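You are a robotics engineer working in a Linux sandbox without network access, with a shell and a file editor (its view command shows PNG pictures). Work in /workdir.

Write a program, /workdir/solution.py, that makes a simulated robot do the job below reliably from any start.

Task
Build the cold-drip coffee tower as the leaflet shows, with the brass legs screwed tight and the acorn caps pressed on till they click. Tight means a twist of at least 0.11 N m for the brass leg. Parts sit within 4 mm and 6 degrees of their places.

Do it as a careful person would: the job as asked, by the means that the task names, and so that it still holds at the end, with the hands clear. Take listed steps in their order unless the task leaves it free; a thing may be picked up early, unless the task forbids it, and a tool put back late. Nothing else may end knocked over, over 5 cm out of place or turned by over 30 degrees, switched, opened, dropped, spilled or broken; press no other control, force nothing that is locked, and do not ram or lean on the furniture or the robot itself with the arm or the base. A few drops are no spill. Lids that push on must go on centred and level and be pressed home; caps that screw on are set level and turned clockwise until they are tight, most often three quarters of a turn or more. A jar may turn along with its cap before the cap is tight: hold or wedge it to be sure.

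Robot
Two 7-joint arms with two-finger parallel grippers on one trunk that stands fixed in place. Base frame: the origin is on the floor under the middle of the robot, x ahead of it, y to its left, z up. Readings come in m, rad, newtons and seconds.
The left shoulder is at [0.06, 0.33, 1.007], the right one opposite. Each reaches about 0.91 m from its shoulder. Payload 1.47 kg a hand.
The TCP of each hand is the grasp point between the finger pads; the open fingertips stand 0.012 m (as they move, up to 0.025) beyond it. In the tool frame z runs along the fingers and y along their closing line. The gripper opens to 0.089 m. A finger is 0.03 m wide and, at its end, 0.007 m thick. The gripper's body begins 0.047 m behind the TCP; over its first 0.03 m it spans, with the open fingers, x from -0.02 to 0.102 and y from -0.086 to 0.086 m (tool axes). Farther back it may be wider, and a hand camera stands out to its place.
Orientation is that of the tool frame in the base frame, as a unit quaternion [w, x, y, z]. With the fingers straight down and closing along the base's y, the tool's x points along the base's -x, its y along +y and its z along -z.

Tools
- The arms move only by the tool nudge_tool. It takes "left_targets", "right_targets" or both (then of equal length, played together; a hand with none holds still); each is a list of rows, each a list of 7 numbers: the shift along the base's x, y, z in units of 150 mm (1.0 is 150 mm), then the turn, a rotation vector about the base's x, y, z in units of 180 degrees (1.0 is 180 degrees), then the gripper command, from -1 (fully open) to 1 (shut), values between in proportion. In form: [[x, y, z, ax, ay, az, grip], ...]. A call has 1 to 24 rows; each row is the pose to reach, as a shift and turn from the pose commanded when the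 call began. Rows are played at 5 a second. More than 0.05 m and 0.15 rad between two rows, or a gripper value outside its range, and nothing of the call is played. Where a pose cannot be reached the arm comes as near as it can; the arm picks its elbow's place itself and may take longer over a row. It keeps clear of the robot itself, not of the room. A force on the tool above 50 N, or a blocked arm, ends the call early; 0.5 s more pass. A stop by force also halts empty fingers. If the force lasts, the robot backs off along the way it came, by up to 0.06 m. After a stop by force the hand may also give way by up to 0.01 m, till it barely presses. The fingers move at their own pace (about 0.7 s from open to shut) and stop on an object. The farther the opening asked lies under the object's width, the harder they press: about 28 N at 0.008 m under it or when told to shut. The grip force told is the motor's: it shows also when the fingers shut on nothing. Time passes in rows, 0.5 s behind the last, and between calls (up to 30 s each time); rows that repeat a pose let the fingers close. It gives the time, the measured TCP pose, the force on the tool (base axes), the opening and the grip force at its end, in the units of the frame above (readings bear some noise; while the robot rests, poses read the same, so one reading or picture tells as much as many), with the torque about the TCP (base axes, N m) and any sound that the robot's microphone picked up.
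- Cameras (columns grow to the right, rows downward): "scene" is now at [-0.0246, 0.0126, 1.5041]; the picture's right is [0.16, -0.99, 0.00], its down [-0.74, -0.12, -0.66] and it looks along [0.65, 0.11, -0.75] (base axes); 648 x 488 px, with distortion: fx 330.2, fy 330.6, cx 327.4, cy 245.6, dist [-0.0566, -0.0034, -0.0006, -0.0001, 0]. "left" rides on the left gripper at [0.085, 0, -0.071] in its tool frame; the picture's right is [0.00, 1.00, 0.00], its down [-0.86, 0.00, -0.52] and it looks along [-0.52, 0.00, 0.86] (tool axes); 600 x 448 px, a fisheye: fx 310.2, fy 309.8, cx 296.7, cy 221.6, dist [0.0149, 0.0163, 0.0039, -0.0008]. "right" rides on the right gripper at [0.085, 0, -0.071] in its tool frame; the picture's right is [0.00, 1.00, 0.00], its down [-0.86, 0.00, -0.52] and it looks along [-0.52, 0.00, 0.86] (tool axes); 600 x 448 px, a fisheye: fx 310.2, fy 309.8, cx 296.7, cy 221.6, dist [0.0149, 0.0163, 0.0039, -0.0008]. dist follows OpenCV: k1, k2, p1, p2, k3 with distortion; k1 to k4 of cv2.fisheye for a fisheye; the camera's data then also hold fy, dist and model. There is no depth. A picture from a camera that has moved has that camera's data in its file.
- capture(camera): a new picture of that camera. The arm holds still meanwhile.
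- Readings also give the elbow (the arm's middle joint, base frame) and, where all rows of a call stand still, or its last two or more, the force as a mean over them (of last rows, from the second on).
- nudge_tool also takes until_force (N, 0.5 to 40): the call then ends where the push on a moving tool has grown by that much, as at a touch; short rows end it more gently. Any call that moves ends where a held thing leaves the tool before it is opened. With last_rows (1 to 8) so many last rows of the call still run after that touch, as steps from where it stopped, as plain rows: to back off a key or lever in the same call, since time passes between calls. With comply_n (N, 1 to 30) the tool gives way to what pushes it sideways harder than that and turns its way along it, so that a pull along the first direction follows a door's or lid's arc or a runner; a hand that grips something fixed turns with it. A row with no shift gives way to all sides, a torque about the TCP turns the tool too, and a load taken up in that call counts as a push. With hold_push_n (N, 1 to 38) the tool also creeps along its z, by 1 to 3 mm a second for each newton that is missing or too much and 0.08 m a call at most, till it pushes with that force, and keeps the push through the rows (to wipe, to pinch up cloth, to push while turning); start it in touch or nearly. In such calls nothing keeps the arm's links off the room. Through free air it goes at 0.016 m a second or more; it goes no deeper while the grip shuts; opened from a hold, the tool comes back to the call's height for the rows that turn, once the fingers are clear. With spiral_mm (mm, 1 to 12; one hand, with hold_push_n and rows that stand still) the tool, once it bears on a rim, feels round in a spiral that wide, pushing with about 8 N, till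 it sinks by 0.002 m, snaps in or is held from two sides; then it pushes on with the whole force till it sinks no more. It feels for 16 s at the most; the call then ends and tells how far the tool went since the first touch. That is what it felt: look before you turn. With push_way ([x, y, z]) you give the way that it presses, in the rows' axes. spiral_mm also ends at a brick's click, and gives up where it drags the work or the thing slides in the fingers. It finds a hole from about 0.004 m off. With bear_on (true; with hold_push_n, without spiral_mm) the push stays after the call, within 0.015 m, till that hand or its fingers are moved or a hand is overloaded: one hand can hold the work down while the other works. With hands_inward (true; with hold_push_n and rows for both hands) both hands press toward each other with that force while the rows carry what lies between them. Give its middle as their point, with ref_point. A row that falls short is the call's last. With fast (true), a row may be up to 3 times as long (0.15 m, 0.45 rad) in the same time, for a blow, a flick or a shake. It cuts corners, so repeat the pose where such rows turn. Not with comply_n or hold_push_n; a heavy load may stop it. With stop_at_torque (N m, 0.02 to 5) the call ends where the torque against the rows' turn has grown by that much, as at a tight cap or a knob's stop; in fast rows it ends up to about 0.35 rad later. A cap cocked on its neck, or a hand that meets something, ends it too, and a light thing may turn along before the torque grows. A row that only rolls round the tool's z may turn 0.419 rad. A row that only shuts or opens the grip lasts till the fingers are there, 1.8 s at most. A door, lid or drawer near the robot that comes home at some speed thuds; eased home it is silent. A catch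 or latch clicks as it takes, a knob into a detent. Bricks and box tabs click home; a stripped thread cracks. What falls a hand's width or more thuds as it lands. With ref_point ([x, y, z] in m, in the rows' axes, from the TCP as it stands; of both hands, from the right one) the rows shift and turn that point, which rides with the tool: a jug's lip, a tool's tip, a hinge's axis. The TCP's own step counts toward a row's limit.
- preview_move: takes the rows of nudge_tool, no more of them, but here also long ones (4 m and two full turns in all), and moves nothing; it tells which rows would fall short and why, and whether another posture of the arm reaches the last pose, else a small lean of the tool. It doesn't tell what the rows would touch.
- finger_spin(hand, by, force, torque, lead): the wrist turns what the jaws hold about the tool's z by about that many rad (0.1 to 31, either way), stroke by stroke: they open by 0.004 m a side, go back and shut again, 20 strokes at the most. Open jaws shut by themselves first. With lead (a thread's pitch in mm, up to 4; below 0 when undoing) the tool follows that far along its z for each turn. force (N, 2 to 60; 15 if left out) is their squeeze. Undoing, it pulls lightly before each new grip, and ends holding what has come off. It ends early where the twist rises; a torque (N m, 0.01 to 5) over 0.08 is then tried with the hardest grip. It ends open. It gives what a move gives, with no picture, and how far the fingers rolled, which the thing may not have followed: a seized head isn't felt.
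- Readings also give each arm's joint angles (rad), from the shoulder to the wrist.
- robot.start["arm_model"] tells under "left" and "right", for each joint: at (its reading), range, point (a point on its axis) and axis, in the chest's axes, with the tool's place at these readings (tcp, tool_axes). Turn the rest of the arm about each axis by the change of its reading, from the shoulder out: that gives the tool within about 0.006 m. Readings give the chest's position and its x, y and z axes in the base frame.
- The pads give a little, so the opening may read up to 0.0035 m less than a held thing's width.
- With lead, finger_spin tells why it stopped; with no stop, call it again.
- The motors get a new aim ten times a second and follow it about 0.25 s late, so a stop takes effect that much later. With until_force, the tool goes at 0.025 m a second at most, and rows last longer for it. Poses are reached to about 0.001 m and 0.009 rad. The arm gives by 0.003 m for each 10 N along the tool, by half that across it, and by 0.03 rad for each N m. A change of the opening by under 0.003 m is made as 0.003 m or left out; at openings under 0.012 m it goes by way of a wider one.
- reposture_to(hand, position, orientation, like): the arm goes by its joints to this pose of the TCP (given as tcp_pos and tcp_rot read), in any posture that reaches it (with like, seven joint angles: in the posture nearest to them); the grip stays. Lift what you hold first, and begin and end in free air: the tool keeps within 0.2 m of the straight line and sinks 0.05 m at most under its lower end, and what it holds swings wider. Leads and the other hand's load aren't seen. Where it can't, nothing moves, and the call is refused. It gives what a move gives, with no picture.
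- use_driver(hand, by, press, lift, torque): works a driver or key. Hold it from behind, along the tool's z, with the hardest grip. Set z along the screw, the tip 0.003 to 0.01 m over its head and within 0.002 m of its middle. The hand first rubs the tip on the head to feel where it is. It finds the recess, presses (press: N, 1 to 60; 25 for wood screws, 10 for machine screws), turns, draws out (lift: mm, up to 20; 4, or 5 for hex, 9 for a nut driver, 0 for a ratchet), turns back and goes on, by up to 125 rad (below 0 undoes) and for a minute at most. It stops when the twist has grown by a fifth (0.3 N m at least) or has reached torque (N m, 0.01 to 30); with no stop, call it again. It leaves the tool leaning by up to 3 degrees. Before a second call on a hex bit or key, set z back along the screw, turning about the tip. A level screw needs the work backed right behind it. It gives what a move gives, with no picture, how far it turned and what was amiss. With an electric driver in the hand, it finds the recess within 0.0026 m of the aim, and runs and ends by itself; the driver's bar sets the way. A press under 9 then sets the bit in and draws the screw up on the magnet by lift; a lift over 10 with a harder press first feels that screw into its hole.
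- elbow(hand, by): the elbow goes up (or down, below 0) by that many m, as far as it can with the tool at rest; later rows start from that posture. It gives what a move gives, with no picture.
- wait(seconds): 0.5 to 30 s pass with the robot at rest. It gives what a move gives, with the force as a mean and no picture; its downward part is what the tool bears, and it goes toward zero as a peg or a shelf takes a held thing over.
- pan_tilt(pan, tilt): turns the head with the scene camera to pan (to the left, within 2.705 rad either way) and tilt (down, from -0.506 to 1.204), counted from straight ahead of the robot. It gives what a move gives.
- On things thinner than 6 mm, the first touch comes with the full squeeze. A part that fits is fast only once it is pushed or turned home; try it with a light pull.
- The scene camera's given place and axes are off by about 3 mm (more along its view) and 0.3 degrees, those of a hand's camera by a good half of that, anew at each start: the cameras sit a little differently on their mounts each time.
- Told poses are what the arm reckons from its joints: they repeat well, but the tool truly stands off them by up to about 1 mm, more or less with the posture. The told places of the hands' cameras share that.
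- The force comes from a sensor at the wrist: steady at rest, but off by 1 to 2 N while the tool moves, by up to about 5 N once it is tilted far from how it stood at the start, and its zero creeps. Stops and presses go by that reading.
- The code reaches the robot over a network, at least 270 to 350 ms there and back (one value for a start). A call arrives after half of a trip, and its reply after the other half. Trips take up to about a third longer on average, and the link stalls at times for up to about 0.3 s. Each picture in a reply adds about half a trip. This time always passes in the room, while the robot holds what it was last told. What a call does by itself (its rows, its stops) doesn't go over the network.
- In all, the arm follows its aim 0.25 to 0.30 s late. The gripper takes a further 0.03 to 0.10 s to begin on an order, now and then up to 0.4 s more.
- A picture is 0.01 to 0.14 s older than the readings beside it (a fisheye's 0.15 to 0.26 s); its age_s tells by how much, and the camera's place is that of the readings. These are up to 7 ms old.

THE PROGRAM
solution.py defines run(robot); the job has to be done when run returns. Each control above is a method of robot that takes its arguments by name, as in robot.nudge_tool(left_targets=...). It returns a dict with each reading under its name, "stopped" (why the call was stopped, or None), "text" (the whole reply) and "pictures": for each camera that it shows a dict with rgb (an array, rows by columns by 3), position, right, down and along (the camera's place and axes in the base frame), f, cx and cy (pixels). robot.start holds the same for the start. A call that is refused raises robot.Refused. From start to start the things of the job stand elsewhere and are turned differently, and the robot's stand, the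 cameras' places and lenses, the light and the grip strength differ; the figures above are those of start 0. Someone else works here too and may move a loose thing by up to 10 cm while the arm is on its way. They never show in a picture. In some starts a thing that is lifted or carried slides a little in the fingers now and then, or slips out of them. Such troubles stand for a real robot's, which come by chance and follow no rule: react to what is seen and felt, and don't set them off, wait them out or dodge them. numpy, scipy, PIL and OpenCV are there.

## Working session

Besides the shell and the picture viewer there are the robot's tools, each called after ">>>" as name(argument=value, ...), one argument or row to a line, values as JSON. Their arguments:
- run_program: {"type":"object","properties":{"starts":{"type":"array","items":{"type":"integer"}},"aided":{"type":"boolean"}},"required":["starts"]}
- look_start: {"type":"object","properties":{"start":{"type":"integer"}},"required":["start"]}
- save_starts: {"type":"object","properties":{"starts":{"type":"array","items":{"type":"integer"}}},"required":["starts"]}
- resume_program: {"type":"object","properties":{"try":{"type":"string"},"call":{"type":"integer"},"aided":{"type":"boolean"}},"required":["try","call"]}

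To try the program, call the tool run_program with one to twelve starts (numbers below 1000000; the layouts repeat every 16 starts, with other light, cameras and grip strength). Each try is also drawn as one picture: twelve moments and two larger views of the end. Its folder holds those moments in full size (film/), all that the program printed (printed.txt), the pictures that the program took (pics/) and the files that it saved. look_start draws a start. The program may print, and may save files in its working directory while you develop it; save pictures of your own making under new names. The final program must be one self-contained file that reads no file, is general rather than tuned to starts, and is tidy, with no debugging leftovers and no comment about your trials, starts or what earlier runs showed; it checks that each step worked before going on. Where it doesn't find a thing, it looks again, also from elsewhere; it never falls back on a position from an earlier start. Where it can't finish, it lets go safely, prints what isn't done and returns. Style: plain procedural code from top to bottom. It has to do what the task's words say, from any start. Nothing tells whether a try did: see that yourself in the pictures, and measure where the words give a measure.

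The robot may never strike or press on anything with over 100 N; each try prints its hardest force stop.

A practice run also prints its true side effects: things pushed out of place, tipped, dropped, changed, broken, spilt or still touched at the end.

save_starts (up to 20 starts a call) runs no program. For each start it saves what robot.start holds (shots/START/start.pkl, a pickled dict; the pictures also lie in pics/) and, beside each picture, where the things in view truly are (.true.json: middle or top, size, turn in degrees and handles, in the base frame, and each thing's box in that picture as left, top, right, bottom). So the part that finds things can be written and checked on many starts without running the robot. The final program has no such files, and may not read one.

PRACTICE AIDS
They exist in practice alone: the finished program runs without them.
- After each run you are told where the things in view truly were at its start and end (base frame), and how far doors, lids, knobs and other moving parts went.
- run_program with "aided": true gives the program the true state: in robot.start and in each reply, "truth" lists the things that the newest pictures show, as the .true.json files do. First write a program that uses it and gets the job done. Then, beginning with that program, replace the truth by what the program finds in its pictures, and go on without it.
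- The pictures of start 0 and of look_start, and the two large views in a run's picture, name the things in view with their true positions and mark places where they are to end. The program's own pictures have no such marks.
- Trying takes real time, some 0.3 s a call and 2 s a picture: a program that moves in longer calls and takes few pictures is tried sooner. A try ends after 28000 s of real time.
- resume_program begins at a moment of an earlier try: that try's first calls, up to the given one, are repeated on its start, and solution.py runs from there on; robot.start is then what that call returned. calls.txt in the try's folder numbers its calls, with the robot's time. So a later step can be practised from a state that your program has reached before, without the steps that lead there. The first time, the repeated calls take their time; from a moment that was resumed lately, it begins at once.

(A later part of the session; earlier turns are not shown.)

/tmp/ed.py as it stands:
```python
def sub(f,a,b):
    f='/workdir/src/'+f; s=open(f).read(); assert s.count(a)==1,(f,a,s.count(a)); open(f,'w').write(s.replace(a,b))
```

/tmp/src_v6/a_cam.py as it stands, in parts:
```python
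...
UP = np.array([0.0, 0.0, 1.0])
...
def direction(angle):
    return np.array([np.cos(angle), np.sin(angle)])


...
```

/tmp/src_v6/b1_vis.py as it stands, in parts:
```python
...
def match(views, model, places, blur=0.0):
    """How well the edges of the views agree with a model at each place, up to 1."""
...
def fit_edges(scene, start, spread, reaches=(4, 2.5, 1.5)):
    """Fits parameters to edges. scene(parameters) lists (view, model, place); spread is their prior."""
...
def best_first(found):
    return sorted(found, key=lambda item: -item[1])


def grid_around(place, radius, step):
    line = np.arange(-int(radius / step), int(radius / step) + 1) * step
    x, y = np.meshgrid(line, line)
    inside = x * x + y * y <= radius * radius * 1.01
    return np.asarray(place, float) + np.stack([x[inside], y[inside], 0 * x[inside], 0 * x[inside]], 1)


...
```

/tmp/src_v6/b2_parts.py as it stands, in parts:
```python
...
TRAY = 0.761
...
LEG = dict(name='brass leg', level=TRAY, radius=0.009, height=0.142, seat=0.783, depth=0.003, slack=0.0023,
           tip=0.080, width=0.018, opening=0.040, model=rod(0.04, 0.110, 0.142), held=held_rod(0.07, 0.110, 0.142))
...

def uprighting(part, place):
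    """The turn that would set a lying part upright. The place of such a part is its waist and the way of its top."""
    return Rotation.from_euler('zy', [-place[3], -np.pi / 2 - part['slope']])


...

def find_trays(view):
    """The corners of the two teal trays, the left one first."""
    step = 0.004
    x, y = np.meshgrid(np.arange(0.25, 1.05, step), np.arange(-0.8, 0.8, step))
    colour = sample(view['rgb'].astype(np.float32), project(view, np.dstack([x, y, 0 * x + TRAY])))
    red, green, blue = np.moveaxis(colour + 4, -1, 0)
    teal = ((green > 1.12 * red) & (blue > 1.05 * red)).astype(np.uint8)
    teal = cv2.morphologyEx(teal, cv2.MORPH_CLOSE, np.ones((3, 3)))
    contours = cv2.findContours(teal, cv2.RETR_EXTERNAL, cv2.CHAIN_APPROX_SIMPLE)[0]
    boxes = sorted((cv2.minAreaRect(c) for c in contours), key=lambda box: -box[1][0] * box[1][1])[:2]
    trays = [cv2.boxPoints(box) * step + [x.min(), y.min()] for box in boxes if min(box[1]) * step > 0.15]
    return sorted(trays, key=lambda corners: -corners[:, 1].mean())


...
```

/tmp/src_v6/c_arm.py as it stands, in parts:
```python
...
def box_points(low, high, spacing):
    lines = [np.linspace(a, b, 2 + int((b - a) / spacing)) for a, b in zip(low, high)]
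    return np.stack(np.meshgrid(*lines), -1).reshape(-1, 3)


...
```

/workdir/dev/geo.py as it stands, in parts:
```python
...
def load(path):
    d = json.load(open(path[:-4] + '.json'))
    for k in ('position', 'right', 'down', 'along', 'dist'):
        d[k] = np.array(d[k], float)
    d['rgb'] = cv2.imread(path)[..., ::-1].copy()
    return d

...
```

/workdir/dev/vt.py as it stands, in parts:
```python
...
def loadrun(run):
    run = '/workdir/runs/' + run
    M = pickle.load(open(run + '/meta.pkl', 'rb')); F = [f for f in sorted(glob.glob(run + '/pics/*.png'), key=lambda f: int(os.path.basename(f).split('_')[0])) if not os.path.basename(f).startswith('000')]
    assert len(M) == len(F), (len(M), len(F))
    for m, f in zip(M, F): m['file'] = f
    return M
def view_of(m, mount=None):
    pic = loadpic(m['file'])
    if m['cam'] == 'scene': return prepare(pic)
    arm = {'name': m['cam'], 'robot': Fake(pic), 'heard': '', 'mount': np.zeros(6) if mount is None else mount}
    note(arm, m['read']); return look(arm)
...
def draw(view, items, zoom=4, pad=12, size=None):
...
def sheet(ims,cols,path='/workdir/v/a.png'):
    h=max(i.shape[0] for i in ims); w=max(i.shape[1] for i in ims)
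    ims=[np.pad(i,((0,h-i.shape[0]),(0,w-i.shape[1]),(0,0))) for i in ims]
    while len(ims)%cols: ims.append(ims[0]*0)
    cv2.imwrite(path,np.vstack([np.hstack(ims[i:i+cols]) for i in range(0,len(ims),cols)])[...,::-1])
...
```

```bash
cd /workdir && cat > /tmp/e8.py <<'E'
exec(open('/tmp/ed.py').read())
s=open('/workdir/src/b2_parts.py').read()
a=s.index('def uprighting('); b=s.index('def find_trays(')
s=s[:a]+'''def uprighting(place):
    """The turn that would set a lying part upright. Such a part's place is [x, y, z of its waist, yaw, slope]."""
    return Rotation.from_euler('zy', [-place[3], -np.pi / 2 - place[4]])


def along_lying(part, place, height):
    """The point of a lying part's axis that is so far from its foot."""
    return place[:3] + uprighting(place).inv().apply((height - part['waist']) * UP)


def uprighted(views, part, place):
    """The views as they would be if the part lying at a place stood upright at the origin."""
    turn = uprighting(place)
    return [{**view, 'position': turn.apply(view['position'] - place[:3]) + part['waist'] * UP,
             'axes': turn.apply(view['axes'])} for view in views]


def match_lying(views, part, place, blur=0.0):
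    return float(match(uprighted(views, part, place), part['side'], np.zeros(4), blur)[0])


def track_lying(views, part, place, rise=0.0005):
    """A lying part's place near the given one, and its match; rise is the doubt about the height of its ends."""
    place = fit_edges(lambda p: [(view, part['side'], np.zeros(4)) for view in uprighted(views, part, p)], place,
                      (0.005, 0.005, rise, 0.003 / part['height'], rise / 0.1), (7, 4, 2.5, 1.5))
    return place, match_lying(views, part, place)


def find_lying(views, part, around, radius):
    """Likely places of a part that lies on a level within a radius, as (place, match), best first."""
    found, sparse = [], part['side'][::1 + len(part['side']) // 30]
    shifts = grid_around(np.zeros(4), radius, 0.004)
    for yaw in np.linspace(0, 2 * np.pi, int(20 + 400 * part['height']), endpoint=False):
        place = np.array([*around[:2], around[2] + part['axis'], yaw, part['slope']])
        places = np.c_[uprighting(place).apply(shifts[:, :3]), shifts[:, 3]]
        scores = match(uprighted(views, part, place), sparse, places, blur=1.8)
        found.append((place + [*shifts[scores.argmax()], 0], scores.max()))
    found = best_first(track_lying(views, part, place) for place, _ in best_first(found)[:12])
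    return best_first(found + [track_lying(views, part, end_for_end(part, place)) for place, _ in found[:4]])


def end_for_end(part, place):
    return place + [*((part['height'] - 2 * part['waist']) * direction(place[3])), 0, np.pi, 0]


def find_propped(views, part, around, radius):
    """Likely places of a long part that lies on or across something. Its ends are found in one view,
    and are then raised along their lines of sight until the other views agree."""
    found = []
    for view in views[:2]:
        for flat, _ in find_lying([view], part, around, radius)[:3]:
            ends = np.array([along_lying(part, flat, height) for height in (0, part['height'])])
            sights = (view['position'] - ends) / (view['position'] - ends)[:, 2:]
            places = []
            for rises in box_points([0, 0, 0], [0.05, 0.05, 0], 0.006)[::2, :2]:
                foot, top = ends + rises[:, None] * sights
                way = (top - foot) / np.linalg.norm(top - foot)
                waist = (foot + top) / 2 + (part['waist'] - part['height'] / 2) * way
                places.append(np.array([*waist, np.arctan2(way[1], way[0]), -np.arcsin(way[2])]))
            best = max(places, key=lambda place: match_lying(views, part, place, blur=1.5))
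            found.append(track_lying(views, part, best, rise=0.005))
    return found


'''+s[b:]
open('/workdir/src/b2_parts.py','w').write(s)
E
python3 /tmp/e8.py; grep -h "NOTE aside\|> hunt brass" runs/027*/log.txt; cat > /tmp/t6.py <<'E'
exec(open('/workdir/dev/vt.py').read())
ims=[]
for run in ('027_start38','027_start39'):
    M=loadrun(run); S=list(pickle.load(open(f'/workdir/runs/{run}/saves.pkl','rb')).values())[-1]; mount=S['arms'][0]['mount']
    T=[t for t in M[-2]['truth'] if t['name']=='brass leg' and t['tilt']>20][0]; print(T['centre'],T['tilt'])
    V=[view_of(m,mount) for m in M[-4:]]
    around=np.array([*V[0]['position'][:2]-[0.03,0],TRAY,0])
    for vs in (V[:2],V[:3]):
        t=time.time(); F=find_lying(vs,LEG,around,0.125); t1=time.time()-t; P=best_first(find_propped(vs,LEG,around,0.125)); t2=time.time()-t-t1
        print('flat',F[0],'propped',P[0],[round(p[1],2) for p in P],along_lying(LEG,P[0][0],0.071),round(t1),round(t2))
    ims+=[draw(v,[(LEG['side'],np.zeros(4))],size=380) for v in uprighted(V[:2],LEG,P[0][0])]
sheet(ims,4)
E
python3 /tmp/t6.py
```

```text
     > NOTE aside [ 0.4614  0.2544  0.8613 -0.1863  0.4   ] [0.4538 0.212  0.761  0.    ] 0.012 100
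     > hunt brass leg 0.4205 [0.471  0.2344 0.7698 6.0603] True other 0.3883
     > hunt brass leg 0.4372 [0.471  0.2339 0.7692 6.1047] True other 0.3329
     > hunt brass leg 0.4205 [0.4705 0.234  0.7692 6.1045] True other 0.2712
     > NOTE aside [0.5059 0.3442 0.8614 0.0317 0.4   ] [0.499  0.3046 0.761  0.    ] 0.012 97
     > hunt brass leg 0.3904 [0.4507 0.3541 0.7639 3.0362] True other 0.2607
     > hunt brass leg 0.3317 [0.4228 0.5018 0.77   1.7527] True other 0.2366
     > hunt brass leg 0.3562 [0.7353 0.465  0.7697 4.8005] True other 0.2948
[0.421, 0.24, 0.778] 83
flat (array([ 0.3979,  0.3296,  0.7699,  1.5538, -0.0013]), 0.5519035004573944) propped (array([0.3976, 0.332 , 0.7707, 1.5914, 0.0571]), 0.5945432663841147) [0.59, 0.59, 0.57, 0.57, 0.55, 0.48] [0.398  0.313  0.7717] 6 12
flat (array([ 0.4025,  0.2467,  0.7695,  2.9563, -0.0013]), 0.5652885853133414) propped (array([ 0.419 ,  0.3408,  0.8017, -1.6069, -0.1868]), 0.5589229599808873) [0.56, 0.54, 0.51, 0.5, 0.48, 0.48] [0.4196 0.3595 0.7981] 9 14
[0.468, 0.35, 0.777] 84
flat (array([ 0.5188,  0.3475,  0.77  ,  6.2374, -0.0007]), 0.4886288824581206) propped (array([ 0.4365,  0.4411,  0.7899, -1.3309, -0.3364]), 0.5186339889107833) [0.52, 0.51, 0.51, 0.5, 0.49, 0.46] [0.4323 0.4586 0.7836] 5 8
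flat (array([0.4328, 0.4484, 0.7703, 8.0467, 0.0018]), 0.5092911952751907) propped (array([ 0.4376,  0.4378,  0.7943, -1.3552, -0.3084]), 0.5488947910087577) [0.55, 0.54, 0.54, 0.53, 0.49, 0.48] [0.4338 0.4554 0.7886] 7 10
```

View /workdir/v/a.png

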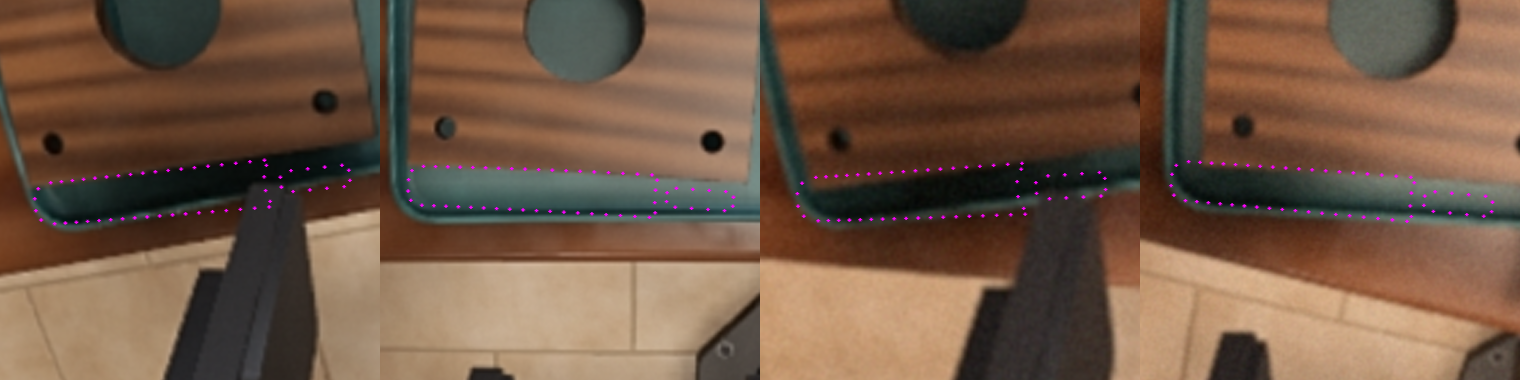

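```bash
cd /workdir; ls; wc -l src/*.py; diff -r src /tmp/src_v6 | head -300
```

```text
dev
pics
runs
shots
solution.py
src
start0
v
   66 src/a_cam.py
  175 src/b1_vis.py
  215 src/b2_parts.py
  192 src/c_arm.py
  153 src/d_plan.py
  406 src/e_handle.py
  285 src/f_steps.py
 1492 total
diff -r src/b2_parts.py /tmp/src_v6/b2_parts.py
112,119c112,114
< def uprighting(place):
<     """The turn that would set a lying part upright. Such a part's place is [x, y, z of its waist, yaw, slope]."""
<     return Rotation.from_euler('zy', [-place[3], -np.pi / 2 - place[4]])
< 
< 
< def along_lying(part, place, height):
<     """The point of a lying part's axis that is so far from its foot."""
<     return place[:3] + uprighting(place).inv().apply((height - part['waist']) * UP)
---
> def uprighting(part, place):
>     """The turn that would set a lying part upright. The place of such a part is its waist and the way of its top."""
>     return Rotation.from_euler('zy', [-place[3], -np.pi / 2 - part['slope']])
124c119
<     turn = uprighting(place)
---
>     turn = uprighting(part, place)
129,134c124,125
< def match_lying(views, part, place, blur=0.0):
<     return float(match(uprighted(views, part, place), part['side'], np.zeros(4), blur)[0])
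< 
< 
< def track_lying(views, part, place, rise=0.0005):
<     """A lying part's place near the given one, and its match; rise is the doubt about the height of its ends."""
---
> def track_lying(views, part, place):
>     """A lying part's place near the given one, and its match."""
136,137c127,128
<                       (0.005, 0.005, rise, 0.003 / part['height'], rise / 0.1), (7, 4, 2.5, 1.5))
<     return place, match_lying(views, part, place)
---
>                       (0.005, 0.005, 0.0005, 0.003 / part['height']), (7, 4, 2.5, 1.5))
>     return place, float(match(uprighted(views, part, place), part['side'], np.zeros(4))[0])
141c132
<     """Likely places of a part that lies on a level within a radius, as (place, match), best first."""
---
>     """Likely places of a part that lies on a level within a radius, as (place, match)."""
145,146c136,137
<         place = np.array([*around[:2], around[2] + part['axis'], yaw, part['slope']])
<         places = np.c_[uprighting(place).apply(shifts[:, :3]), shifts[:, 3]]
---
>         place = np.array([*around[:2], around[2] + part['axis'], yaw])
>         places = np.c_[uprighting(part, place).apply(shifts[:, :3]), shifts[:, 3]]
148c139
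<         found.append((place + [*shifts[scores.argmax()], 0], scores.max()))
---
>         found.append((place + shifts[scores.argmax()], scores.max()))
150,173c141,143
<     return best_first(found + [track_lying(views, part, end_for_end(part, place)) for place, _ in found[:4]])
< 
< 
< def end_for_end(part, place):
<     return place + [*((part['height'] - 2 * part['waist']) * direction(place[3])), 0, np.pi, 0]
< 
< 
< def find_propped(views, part, around, radius):
<     """Likely places of a long part that lies on or across something. Its ends are found in one view,
<     and are then raised along their lines of sight until the other views agree."""
<     found = []
<     for view in views[:2]:
<         for flat, _ in find_lying([view], part, around, radius)[:3]:
<             ends = np.array([along_lying(part, flat, height) for height in (0, part['height'])])
<             sights = (view['position'] - ends) / (view['position'] - ends)[:, 2:]
<             places = []
<             for rises in box_points([0, 0, 0], [0.05, 0.05, 0], 0.006)[::2, :2]:
<                 foot, top = ends + rises[:, None] * sights
<                 way = (top - foot) / np.linalg.norm(top - foot)
<                 waist = (foot + top) / 2 + (part['waist'] - part['height'] / 2) * way
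<                 places.append(np.array([*waist, np.arctan2(way[1], way[0]), -np.arcsin(way[2])]))
<             best = max(places, key=lambda place: match_lying(views, part, place, blur=1.5))
<             found.append(track_lying(views, part, best, rise=0.005))
<     return found
---
>     end_for_end = [place + [*((part['height'] - 2 * part['waist']) * direction(place[3])), 0, np.pi]
>                    for place, _ in found[:4]]
>     return found + [track_lying(views, part, place) for place in end_for_end]
```

```bash
cd /workdir; cp -r src /tmp/src_propped_wip; cp /tmp/src_v6/* src/; python3 dev/final.py; diff solution.py /tmp/final_v2.py && echo same; sed -n 1,480p solution.py
```

```text
1444 lines
same
"""Builds the cold-drip coffee tower of the leaflet with both arms.

Lengths are in metres and angles in radians, in the robot's base frame. The
place of a part is [x, y, z of its foot, yaw].
"""
import cv2
import numpy as np
from scipy.spatial.transform import Rotation

UP = np.array([0.0, 0.0, 1.0])


# ---------------------------------------------------------------- geometry

def wrap(angle, period=2 * np.pi):
    return (angle + period / 2) % period - period / 2


def direction(angle):
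    return np.array([np.cos(angle), np.sin(angle)])


def turned(xy, angle):
    c, s = np.cos(angle), np.sin(angle)
    return np.array([c * xy[0] - s * xy[1], s * xy[0] + c * xy[1]])


def apart(a, b):
    """Distance in the horizontal plane."""
    return float(np.hypot(a[0] - b[0], a[1] - b[1]))


def project(view, points):
    """Pixels at which a view shows points of the base frame."""
    q = (points - view['position']) @ view['axes'].T
    k = view['dist']
    if view['model'] == 'fisheye':
        r = np.hypot(q[..., 0], q[..., 1]) + 1e-9
        t = np.arctan2(r, q[..., 2])
        t2 = np.minimum(t * t, 2.5)
        s = t * (1 + t2 * (k[0] + t2 * (k[1] + t2 * (k[2] + t2 * k[3])))) / r
        x, y = q[..., 0] * s, q[..., 1] * s
    else:
        depth = np.maximum(q[..., 2], 1e-3)
        a, b = q[..., 0] / depth, q[..., 1] / depth
        r2 = np.minimum(a * a + b * b, 3.0)
        s = 1 + r2 * (k[0] + r2 * (k[1] + r2 * k[4]))
        x = a * s + 2 * k[2] * a * b + k[3] * (r2 + 2 * a * a)
        y = b * s + k[2] * (r2 + 2 * b * b) + 2 * k[3] * a * b
    return np.stack([view['f'] * x + view['cx'], view['fy'] * y + view['cy']], -1)


def sample(image, pixels):
    """Bilinear values of an image at an array of pixels; zero outside it."""
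    flat = pixels.reshape(-1, 2).astype(np.float32)
    grid = np.pad(flat, ((0, -len(flat) % 1024), (0, 0))).reshape(-1, 1024, 2)
    values = cv2.remap(image, grid, None, cv2.INTER_LINEAR)
    values = values.reshape(-1, *image.shape[2:])[:len(flat)]
    return values.reshape(*pixels.shape[:-1], *image.shape[2:])


def remounted(view, error):
    """The view with its camera shifted and turned, in its own axes, from where it was told to be."""
    position, axes = view['told']
    return {**view, 'position': position + error[:3] @ axes,
            'axes': Rotation.from_rotvec(error[3:]).as_matrix().T @ axes}



# ------------------------------------------------------------- edge models
# A model is an array of short edge pieces, each a pair of points
# (x, y, z, u, v, w): x, y, z in the part's own axes, and an offset from there
# that faces the camera: u level towards it, v level across, w up in the picture.

def pieces(points):
    points = np.asarray(points, float)
    return np.stack([points[:-1], points[1:]], 1)


def rim(radius, z, at=(0, 0), arc=(-180, 180), count=None):
    """A level circle; the arc is counted in degrees from the side nearest the camera."""
    count = count or int(np.clip(radius * 1300, 12, 48) * (arc[1] - arc[0]) / 360)
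    return pieces([[*at, z, radius * np.cos(a), radius * np.sin(a), 0]
                   for a in np.radians(np.linspace(*arc, count + 1))])


def flanks(radius, low, high, at=(0, 0)):
    """Both outlines of an upright cylinder."""
    heights = np.linspace(low, high, max(3, int((high - low) / 0.006) + 1))
    return np.vstack([pieces([[*at, z, 0, v, 0] for z in heights]) for v in (-radius, radius)])


def dome(radius, z):
    """The upper outline of a ball."""
    return pieces([[0, 0, z, 0, radius * np.cos(a), radius * np.sin(a)]
                   for a in np.linspace(0, np.pi, 13)])


def oblong(half_x, half_y, z, count=14):
    corners = np.array([[1, 1], [-1, 1], [-1, -1], [1, -1], [1, 1]]) * [half_x, half_y]
    return np.vstack([pieces([[*(a + (b - a) * t), z, 0, 0, 0] for t in np.linspace(0.03, 0.97, count + 1)])
                      for a, b in zip(corners[:-1], corners[1:])])


def placed(model, at, z):
    return model + [at[0], at[1], z, 0, 0, 0]


def outline(view, model, places):
    """Middles and unit normals, in the picture, of a model's pieces at each of the places."""
    places = np.atleast_2d(places)[:, :, None, None]
    x, y, z, u, v, w = np.moveaxis(model, -1, 0)
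    c, s = np.cos(places[:, 3]), np.sin(places[:, 3])
    px, py, pz = places[:, 0] + c * x - s * y, places[:, 1] + s * x + c * y, places[:, 2] + z
    dx, dy, dz = view['position'][0] - px, view['position'][1] - py, view['position'][2] - pz
    level = np.hypot(dx, dy) + 1e-9
    dx, dy, far = dx / level, dy / level, np.hypot(level, dz)
    u = u - w * dz / far
    points = np.stack([px + u * dx - v * dy, py + u * dy + v * dx, pz + w * level / far], -1)
    pixels = project(view, points)
    along = pixels[:, :, 1] - pixels[:, :, 0]
    along /= np.linalg.norm(along, axis=-1, keepdims=True) + 1e-9
    return pixels.mean(2), np.stack([-along[..., 1], along[..., 0]], -1)


# ------------------------------------------------------------------ seeing

FAINT = 0.3


def prepare(picture, clear=None):
    """A picture with its colour gradients and a field of edge directions."""
    image = np.sqrt(picture['rgb'].astype(np.float32) + 8)
    image = cv2.GaussianBlur(image * (11 / np.percentile(image, 70)), (0, 0), 0.7)
    gx = cv2.Sobel(image, cv2.CV_32F, 1, 0, scale=1 / 8)
    gy = cv2.Sobel(image, cv2.CV_32F, 0, 1, scale=1 / 8)
    xx, yy, xy = (gx * gx).sum(2), (gy * gy).sum(2), (gx * gy).sum(2)
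    if clear is None:
        clear = np.ones(xx.shape, np.float32)
    field = np.dstack([xx - yy, 2 * xy]) * (clear / (xx + yy + FAINT ** 2))[..., None]
    axes = np.array([picture['right'], picture['down'], picture['along']])
    return {**picture, 'axes': axes, 'told': (np.array(picture['position']), axes),
            'gx': gx, 'gy': gy, 'field': field, 'clear': clear}


def match(views, model, places, blur=0.0):
    """How well the edges of the views agree with a model at each place, up to 1."""
    places = np.atleast_2d(places)
    total, seen = np.zeros(len(places)), np.zeros(len(places))
    for view in views:
        field = cv2.GaussianBlur(view['field'], (0, 0), blur) if blur else view['field']
        image = np.dstack([field, view['clear']])
        for i in range(0, len(places), 2000):
            middle, n = outline(view, model, places[i:i + 2000])
            f = sample(image, middle)
            total[i:i + 2000] += (f[..., 0] * (n[..., 0] ** 2 - n[..., 1] ** 2)
                                  + f[..., 1] * 2 * n[..., 0] * n[..., 1]).sum(1)
            seen[i:i + 2000] += f[..., 2].sum(1)
    return total / np.maximum(seen, 0.55 * len(model) * len(views) ** 0.5)


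def nearest_edges(view, model, place, reach):
    """For each piece, the edge pixel that lies across from it, its normal and a weight."""
    middle, normal = (a[0] for a in outline(view, model, place))
    steps = np.arange(-reach, reach + 0.01, 0.25)
    pixels = middle[:, None] + steps[None, :, None] * normal[:, None]
    gx, gy = sample(view['gx'], pixels), sample(view['gy'], pixels)
    nx, ny = normal[:, 0, None, None], normal[:, 1, None, None]
    across = np.linalg.norm(gx * nx + gy * ny, axis=-1)
    along = np.linalg.norm(gy * nx - gx * ny, axis=-1)
    smooth = cv2.GaussianBlur(across, (9, 1), 1.6, borderType=cv2.BORDER_REPLICATE)
    inner = smooth[:, 1:-1]
    peak = (inner > smooth[:, :-2]) & (inner >= smooth[:, 2:]) & (across > 1.5 * along)[:, 1:-1]
    merit = peak * np.sqrt(inner) * np.exp(-0.7 * (steps[1:-1] / reach) ** 2)
    rows, best = np.arange(len(model)), merit.argmax(1) + 1
    before, top, after = (smooth[rows, best + k] for k in (-1, 0, 1))
    offset = steps[best] + 0.125 * np.clip((after - before) / (2 * top - before - after + 1e-9), -1, 1)
    weight = (merit.max(1) > 0) * top ** 2 / (top ** 2 + FAINT ** 2) * (sample(view['clear'], middle) > 0.99)
    return middle + offset[:, None] * normal, normal, weight


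def fit_edges(scene, start, spread, reaches=(4, 2.5, 1.5)):
    """Fits parameters to edges. scene(parameters) lists (view, model, place); spread is their prior."""
    start, spread = np.array(start, float), np.array(spread, float)
    free = np.eye(len(start))[spread > 0] * spread
    steps = np.zeros(len(free))

    def middles(trial):
        return np.vstack([outline(*item)[0][0] for item in scene(start + trial @ free)])

    for reach in reaches:
        edges = [nearest_edges(*item, reach) for item in scene(start + steps @ free)]
        points, normals, weights = (np.concatenate(column) for column in zip(*edges))
        here = middles(steps)
        gaps = ((points - here) * normals).sum(1)
        slopes = np.stack([((middles(steps + 0.01 * unit) - here) * normals).sum(1) * 100
                           for unit in np.eye(len(free))], 1)
        change, trust = np.zeros(len(free)), weights
        for _ in range(8):
            change = np.linalg.solve((slopes.T * trust) @ slopes + 0.25 * np.eye(len(free)),
                                     (slopes.T * trust) @ gaps - 0.25 * steps)
            trust = weights / (1 + ((gaps - slopes @ change) / (0.3 * reach)) ** 2)
        steps = steps + change
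    return start + steps @ free


def refine(views, model, place, spread=(0.005, 0.005, 0, 0), **options):
    """The place near the given one that fits best, and its match."""
    place = fit_edges(lambda p: [(view, model, p) for view in views], place, spread, **options)
    return place, float(match(views, model, place)[0])


def best_first(found):
    return sorted(found, key=lambda item: -item[1])


def grid_around(place, radius, step):
    line = np.arange(-int(radius / step), int(radius / step) + 1) * step
    x, y = np.meshgrid(line, line)
    inside = x * x + y * y <= radius * radius * 1.01
    return np.asarray(place, float) + np.stack([x[inside], y[inside], 0 * x[inside], 0 * x[inside]], 1)


def search(views, model, around, radius, count=1, spacing=0.012):
    """The best places of a model within a radius, as (place, match), best first."""
    distance = min(np.linalg.norm(view['position'] - around[:3] - model[..., 2].mean() * UP) for view in views)
    step = np.clip(distance / 110, 0.001, 0.004)
    places = grid_around(around, radius, step)
    scores = match(views, model, places, blur=1.3)
    found = []
    for _ in range(count + 3):
        best = places[scores.argmax()]
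        scores[np.hypot(*(places - best)[:, :2].T) < spacing] = -1
        near = grid_around(best, 1.5 * step, step / 3)
        found.append(refine(views, model, near[match(views, model, near).argmax()], reaches=(2, 1.5)))
        if scores.max() < 0:
            break
    kept = []
    for place, score in best_first(found):
        if all(apart(place, other) > spacing for other, _ in kept):
            kept.append((place, score))
    return kept[:count]


# ------------------------------------------------------------------- parts

TABLE = 0.755
TRAY = 0.761
CORNERS = np.array([[1, 1], [-1, 1], [-1, -1], [1, -1]]) * [0.058, 0.048]
NEAR_SIDE, FAR_SIDE = (-85, 85), (95, 265)


def at_corners(model, z=0.0):
    return np.vstack([placed(model, corner, z) for corner in CORNERS])


def pin(low, high):
    return np.vstack([rim(0.0037, high - 0.001, arc=FAR_SIDE, count=8), flanks(0.0039, low + 0.003, high - 0.002)])


def rod(bare, shoulder, top):
    return np.vstack([flanks(0.0088, bare, shoulder), rim(0.009, shoulder, arc=(-140, 140), count=16),
                      pin(shoulder, top)])


def held_rod(bare, shoulder, top):
    return np.vstack([rim(0.0088, 0, arc=(-70, 70), count=10), flanks(0.0088, 0.002, bare)[::3],
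                      rim(0.009, shoulder, arc=(-140, 140), count=20), pin(shoulder, top),
                      rim(0.003, top, arc=NEAR_SIDE, count=8)])


def profile(*stretches):
    """A round part seen from its side, from the (radius, low, high) of its stretches."""
    return np.vstack([flanks(*stretch) for stretch in stretches]
                     + [rim(radius, z, arc=(-70, 70), count=min(8, round(500 * radius)))
                        for radius, *ends in stretches for z in ends])


def shelf(hole, corner):
    return np.vstack([oblong(0.075, 0.065, 0.012), rim(hole, 0.012), at_corners(corner)])


def pin_top(height):
    return np.vstack([pin(0.012, height), rim(0.003, height)])


# level: where the foot stands at first; seat: where it stands in the tower; depth: how far it goes in;
# slack: how far off that height a touch still counts as home; tip: height of the fingertips over the foot
# in the grip; width and opening: of the jaws, shut and open; held, fitted: models for these states.
RING = np.vstack([rim(0.0417, 0.0285), rim(0.039, 0.0285)])
BORE = rim(0.0047, 0.012)
BASE = dict(name='base', level=TABLE, half=(0.085, 0.075), height=0.031, deck=0.024, core=RING,
            model=np.vstack([oblong(0.0841, 0.0741, 0.024, count=24), RING, at_corners(rim(0.002, 0.031))]))
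LEG = dict(name='brass leg', level=TRAY, radius=0.009, height=0.142, seat=0.783, depth=0.003, slack=0.0023,
           tip=0.080, width=0.018, opening=0.040, model=rod(0.04, 0.110, 0.142), held=held_rod(0.07, 0.110, 0.142))
CARAFE = dict(name='carafe', level=TRAY, radius=0.036, height=0.080, seat=0.779, depth=0.005, slack=0.012,
              tip=0.063, width=0.052, opening=0.074,
              model=np.vstack([rim(0.0267, 0.08), rim(0.023, 0.08), rim(0.0268, 0.0645, arc=(-70, 70)),
                               rim(0.036, 0.049, arc=NEAR_SIDE), rim(0.036, 0, arc=(-70, 70))]))
WIDE = dict(name='wide-hole shelf', level=0.779, half=(0.075, 0.065), height=0.012, deck=0.012, seat=0.889,
            depth=0.032, slack=0.008, tip=0.001, width=0.039, opening=0.054, core=rim(0.026, 0.012),
            model=shelf(0.026, BORE), fitted=shelf(0.026, pin_top(0.032)))
CUP = dict(name='grounds cup', level=TRAY, radius=0.032, height=0.068, seat=0.879, depth=0.022, slack=0.012,
           tip=0.042, width=0.050, opening=0.072,
           model=np.vstack([rim(0.0254, 0.068), rim(0.0222, 0.068), rim(0.032, 0.022, arc=(-110, 110)),
                            rim(0.025, 0.026, arc=NEAR_SIDE)]))
FILTER = dict(name='stem filter', level=TRAY, radius=0.018, height=0.082, seat=0.883, depth=0.065, slack=0.015,
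              tip=0.069, width=0.0135, opening=0.036,
              model=np.vstack([rim(0.018, 0.005), rim(0.0066, 0.081, arc=FAR_SIDE, count=10),
                               rim(0.0066, 0.069, arc=NEAR_SIDE, count=10), flanks(0.0066, 0.07, 0.08)]))
POST = dict(name='black post', level=TRAY, radius=0.009, height=0.116, seat=0.901, depth=0.020, slack=0.010,
            tip=0.055, width=0.018, opening=0.040, model=rod(0.035, 0.095, 0.116), held=held_rod(0.045, 0.095, 0.116))
NARROW = dict(name='narrow-hole shelf', level=0.779, half=(0.075, 0.065), height=0.012, deck=0.012, seat=0.996,
              depth=0.021, slack=0.008, tip=0.001, width=0.0473, opening=0.061, core=rim(0.0177, 0.012),
              model=shelf(0.0177, BORE), fitted=shelf(0.0177, pin_top(0.021)))
CAP = dict(name='acorn cap', level=TRAY, radius=0.009, height=0.021, seat=1.0095, depth=0.0075, slack=0.004,
           tip=0.0025, width=0.017, opening=0.034,
           model=np.vstack([dome(0.0089, 0.012), flanks(0.0088, 0.001, 0.012),
                            rim(0.0088, 0, arc=NEAR_SIDE, count=10)]))
TANK = dict(name='drip tank', level=TRAY, radius=0.036, height=0.100, seat=0.984, depth=0.024, slack=0.012,
            tip=0.072, width=0.072, opening=0.089,
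            model=np.vstack([rim(0.0364, 0.1), rim(0.0334, 0.1), rim(0.036, 0.0216), rim(0.0167, 0.0234)]))
LID = dict(name='lid', level=TRAY, radius=0.037, height=0.033, seat=1.076, depth=0.008, slack=0.012,
           tip=0.016, width=0.017, opening=0.040,
           model=np.vstack([rim(0.0372, 0.014, arc=FAR_SIDE), rim(0.0372, 0.011, arc=NEAR_SIDE), rim(0.0063, 0.033)]))

# Of a part that has toppled, side: its edges; waist: how far from its foot it is gripped; axis: the height
# of its axis there; slope: how far its top points down.
LEG.update(side=profile((0.0088, 0, 0.110), (0.0039, 0.114, 0.141)), waist=0.09, axis=0.009, slope=0)
CARAFE.update(side=profile((0.036, 0, 0.049), (0.0267, 0.0645, 0.08)), waist=0.076, axis=0.036, slope=0)
CUP.update(side=profile((0.0254, 0.026, 0.068), (0.032, 0.022, 0.026)), waist=0.055, axis=0.0435, slope=-0.47)
FILTER.update(side=profile((0.018, 0, 0.005), (0.002, 0.008, 0.067), (0.0066, 0.069, 0.082)),
              waist=0.078, axis=0.007, slope=0.14)
POST.update(side=profile((0.0088, 0, 0.095), (0.0039, 0.099, 0.115)), waist=0.075, axis=0.009, slope=0)
CAP.update(side=CAP['model'], waist=0.018, axis=0.009, slope=0)
TANK.update(side=profile((0.0362, 0.024, 0.1), (0.0167, 0.008, 0.022)), waist=0.07, axis=0.036, slope=0)

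SURE_MATCH = 0.75
GOOD_MATCH = 0.42
FAIR_MATCH = 0.3
WEAK_MATCH = 0.22


def find(views, part, around, radius, count=1):
    """Up to count places of a part within a radius, as (place, match), best first."""
    if 'core' not in part:
        return search(views, part['model'], around, radius, count)
    found = []
    for place, _ in search(views, part['core'], around, radius, count + 2):
        places = place + np.outer(np.arange(0, np.pi, 0.012) - place[3], [0, 0, 0, 1])
        best = places[match(views, part['model'], places, blur=1.0).argmax()]
        found.append(refine(views, part['model'], best, spread=(0.005, 0.005, 0, 0.03)))
    return best_first(found)[:count]


def uprighting(part, place):
    """The turn that would set a lying part upright. The place of such a part is its waist and the way of its top."""
    return Rotation.from_euler('zy', [-place[3], -np.pi / 2 - part['slope']])


def uprighted(views, part, place):
    """The views as they would be if the part lying at a place stood upright at the origin."""
    turn = uprighting(part, place)
    return [{**view, 'position': turn.apply(view['position'] - place[:3]) + part['waist'] * UP,
             'axes': turn.apply(view['axes'])} for view in views]


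def track_lying(views, part, place):
    """A lying part's place near the given one, and its match."""
    place = fit_edges(lambda p: [(view, part['side'], np.zeros(4)) for view in uprighted(views, part, p)], place,
                      (0.005, 0.005, 0.0005, 0.003 / part['height']), (7, 4, 2.5, 1.5))
    return place, float(match(uprighted(views, part, place), part['side'], np.zeros(4))[0])


def find_lying(views, part, around, radius):
    """Likely places of a part that lies on a level within a radius, as (place, match)."""
    found, sparse = [], part['side'][::1 + len(part['side']) // 30]
    shifts = grid_around(np.zeros(4), radius, 0.004)
    for yaw in np.linspace(0, 2 * np.pi, int(20 + 400 * part['height']), endpoint=False):
        place = np.array([*around[:2], around[2] + part['axis'], yaw])
        places = np.c_[uprighting(part, place).apply(shifts[:, :3]), shifts[:, 3]]
        scores = match(uprighted(views, part, place), sparse, places, blur=1.8)
        found.append((place + shifts[scores.argmax()], scores.max()))
    found = best_first(track_lying(views, part, place) for place, _ in best_first(found)[:12])
    end_for_end = [place + [*((part['height'] - 2 * part['waist']) * direction(place[3])), 0, np.pi]
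                   for place, _ in found[:4]]
    return found + [track_lying(views, part, place) for place in end_for_end]


def find_trays(view):
    """The corners of the two teal trays, the left one first."""
    step = 0.004
    x, y = np.meshgrid(np.arange(0.25, 1.05, step), np.arange(-0.8, 0.8, step))
    colour = sample(view['rgb'].astype(np.float32), project(view, np.dstack([x, y, 0 * x + TRAY])))
    red, green, blue = np.moveaxis(colour + 4, -1, 0)
    teal = ((green > 1.12 * red) & (blue > 1.05 * red)).astype(np.uint8)
    teal = cv2.morphologyEx(teal, cv2.MORPH_CLOSE, np.ones((3, 3)))
    contours = cv2.findContours(teal, cv2.RETR_EXTERNAL, cv2.CHAIN_APPROX_SIMPLE)[0]
    boxes = sorted((cv2.minAreaRect(c) for c in contours), key=lambda box: -box[1][0] * box[1][1])[:2]
    trays = [cv2.boxPoints(box) * step + [x.min(), y.min()] for box in boxes if min(box[1]) * step > 0.15]
    return sorted(trays, key=lambda corners: -corners[:, 1].mean())


def fit_mount(views, things, mount, reaches):
    """The camera's mounting error that makes its views agree about the (part, place) things."""
    seen = [[i for i, view in enumerate(views) if in_view(view, part, place)] for part, place in things]

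    def scene(values):
        moved = [remounted(view, values[:6]) for view in views]
        return [(moved[i], part['model'], place + [dx, dy, 0, turn])
                for (part, place), indices, (dx, dy, turn) in zip(things, seen, values[6:].reshape(-1, 3))
                for i in indices]

    spread = [0.002, 0.002, 0.003, 0.0013, 0.0013, 0.0013] + [0.005, 0.005, 0.03] * len(things)
    return fit_edges(scene, [*mount, *np.zeros(3 * len(things))], spread, reaches)[:6]


def in_view(view, part, place):
    middles = outline(view, part['model'], place)[0]
    return apart(view['position'], place) < 0.27 and sample(view['clear'], middles).mean() > 0.5


def track(views, part, place, radius=0.008):
    """A part's place near where it is expected, and its match."""
    step = 0.03 * ('half' in part)
    starts = [search(views, part['model'], place + [0, 0, 0, turn], radius, spacing=radius)[0][0]
              for turn in np.unique(np.arange(-3, 4) * step)]
    fits = [refine(views, part['model'], start, (0.003, 0.003, 0, step), reaches=(3, 2, 1.5)) for start in starts]
    return best_first(fits)[0]


# ------------------------------------------------------------------ moving

FULL_OPENING = 0.089
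CAMERA_PLACE = np.array([0.085, 0, -0.071])
CAMERA_AXES = np.array([[0, 1, 0], [-0.8561, 0, -0.5168], [-0.5168, 0, 0.8561]])


class Unfinished(Exception):
    """A step of the job that cannot be completed."""


class Hindered(Unfinished):
    """A move through free air did not get to its end."""


class Slipped(Hindered):
    """The held part has left its place in the fingers."""

    def __str__(self):
        return 'a part slipped in the fingers'


def aim(heading, tilt=0.0):
    """Fingers down and the camera towards the heading; the tilt swings the fingertips that way."""
    return Rotation.from_euler('xyz', [np.pi, -tilt, heading])


def bearing(arm, point):
    return float(np.arctan2(point[1] - arm['shoulder'][1], point[0] - arm['shoulder'][0]))


def fingertip(gap):
    """How far the fingertips stand beyond the TCP."""
    return np.sqrt(0.055 ** 2 - (gap / 2 - 0.009) ** 2) - 0.030


def tip_depth(gap, tilt):
    """How far the lowest corner of the fingers hangs below the TCP."""
    return fingertip(gap) * np.cos(tilt) + 0.015 * abs(np.sin(tilt))


def hand_boxes(gap):
    """Fingers, knuckles, links, body, camera and wrist as (low corner, high corner) in tool axes."""
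    tip, y = fingertip(gap), gap / 2
    half = [([-0.015, y, tip - 0.04], [0.015, y + 0.011, tip]),
            ([-0.018, y + 0.003, tip - 0.075], [0.018, y + 0.026, tip - 0.036]),
            ([-0.018, min(y + 0.006, 0.022), -0.09], [0.018, max(0.06, y + 0.04), tip - 0.068])]
    other = [([a[0], -b[1], a[2]], [b[0], -a[1], b[2]]) for a, b in half]
    return half + other + [([-0.021, -0.05, -0.08], [0.037, 0.05, -0.047]),
```

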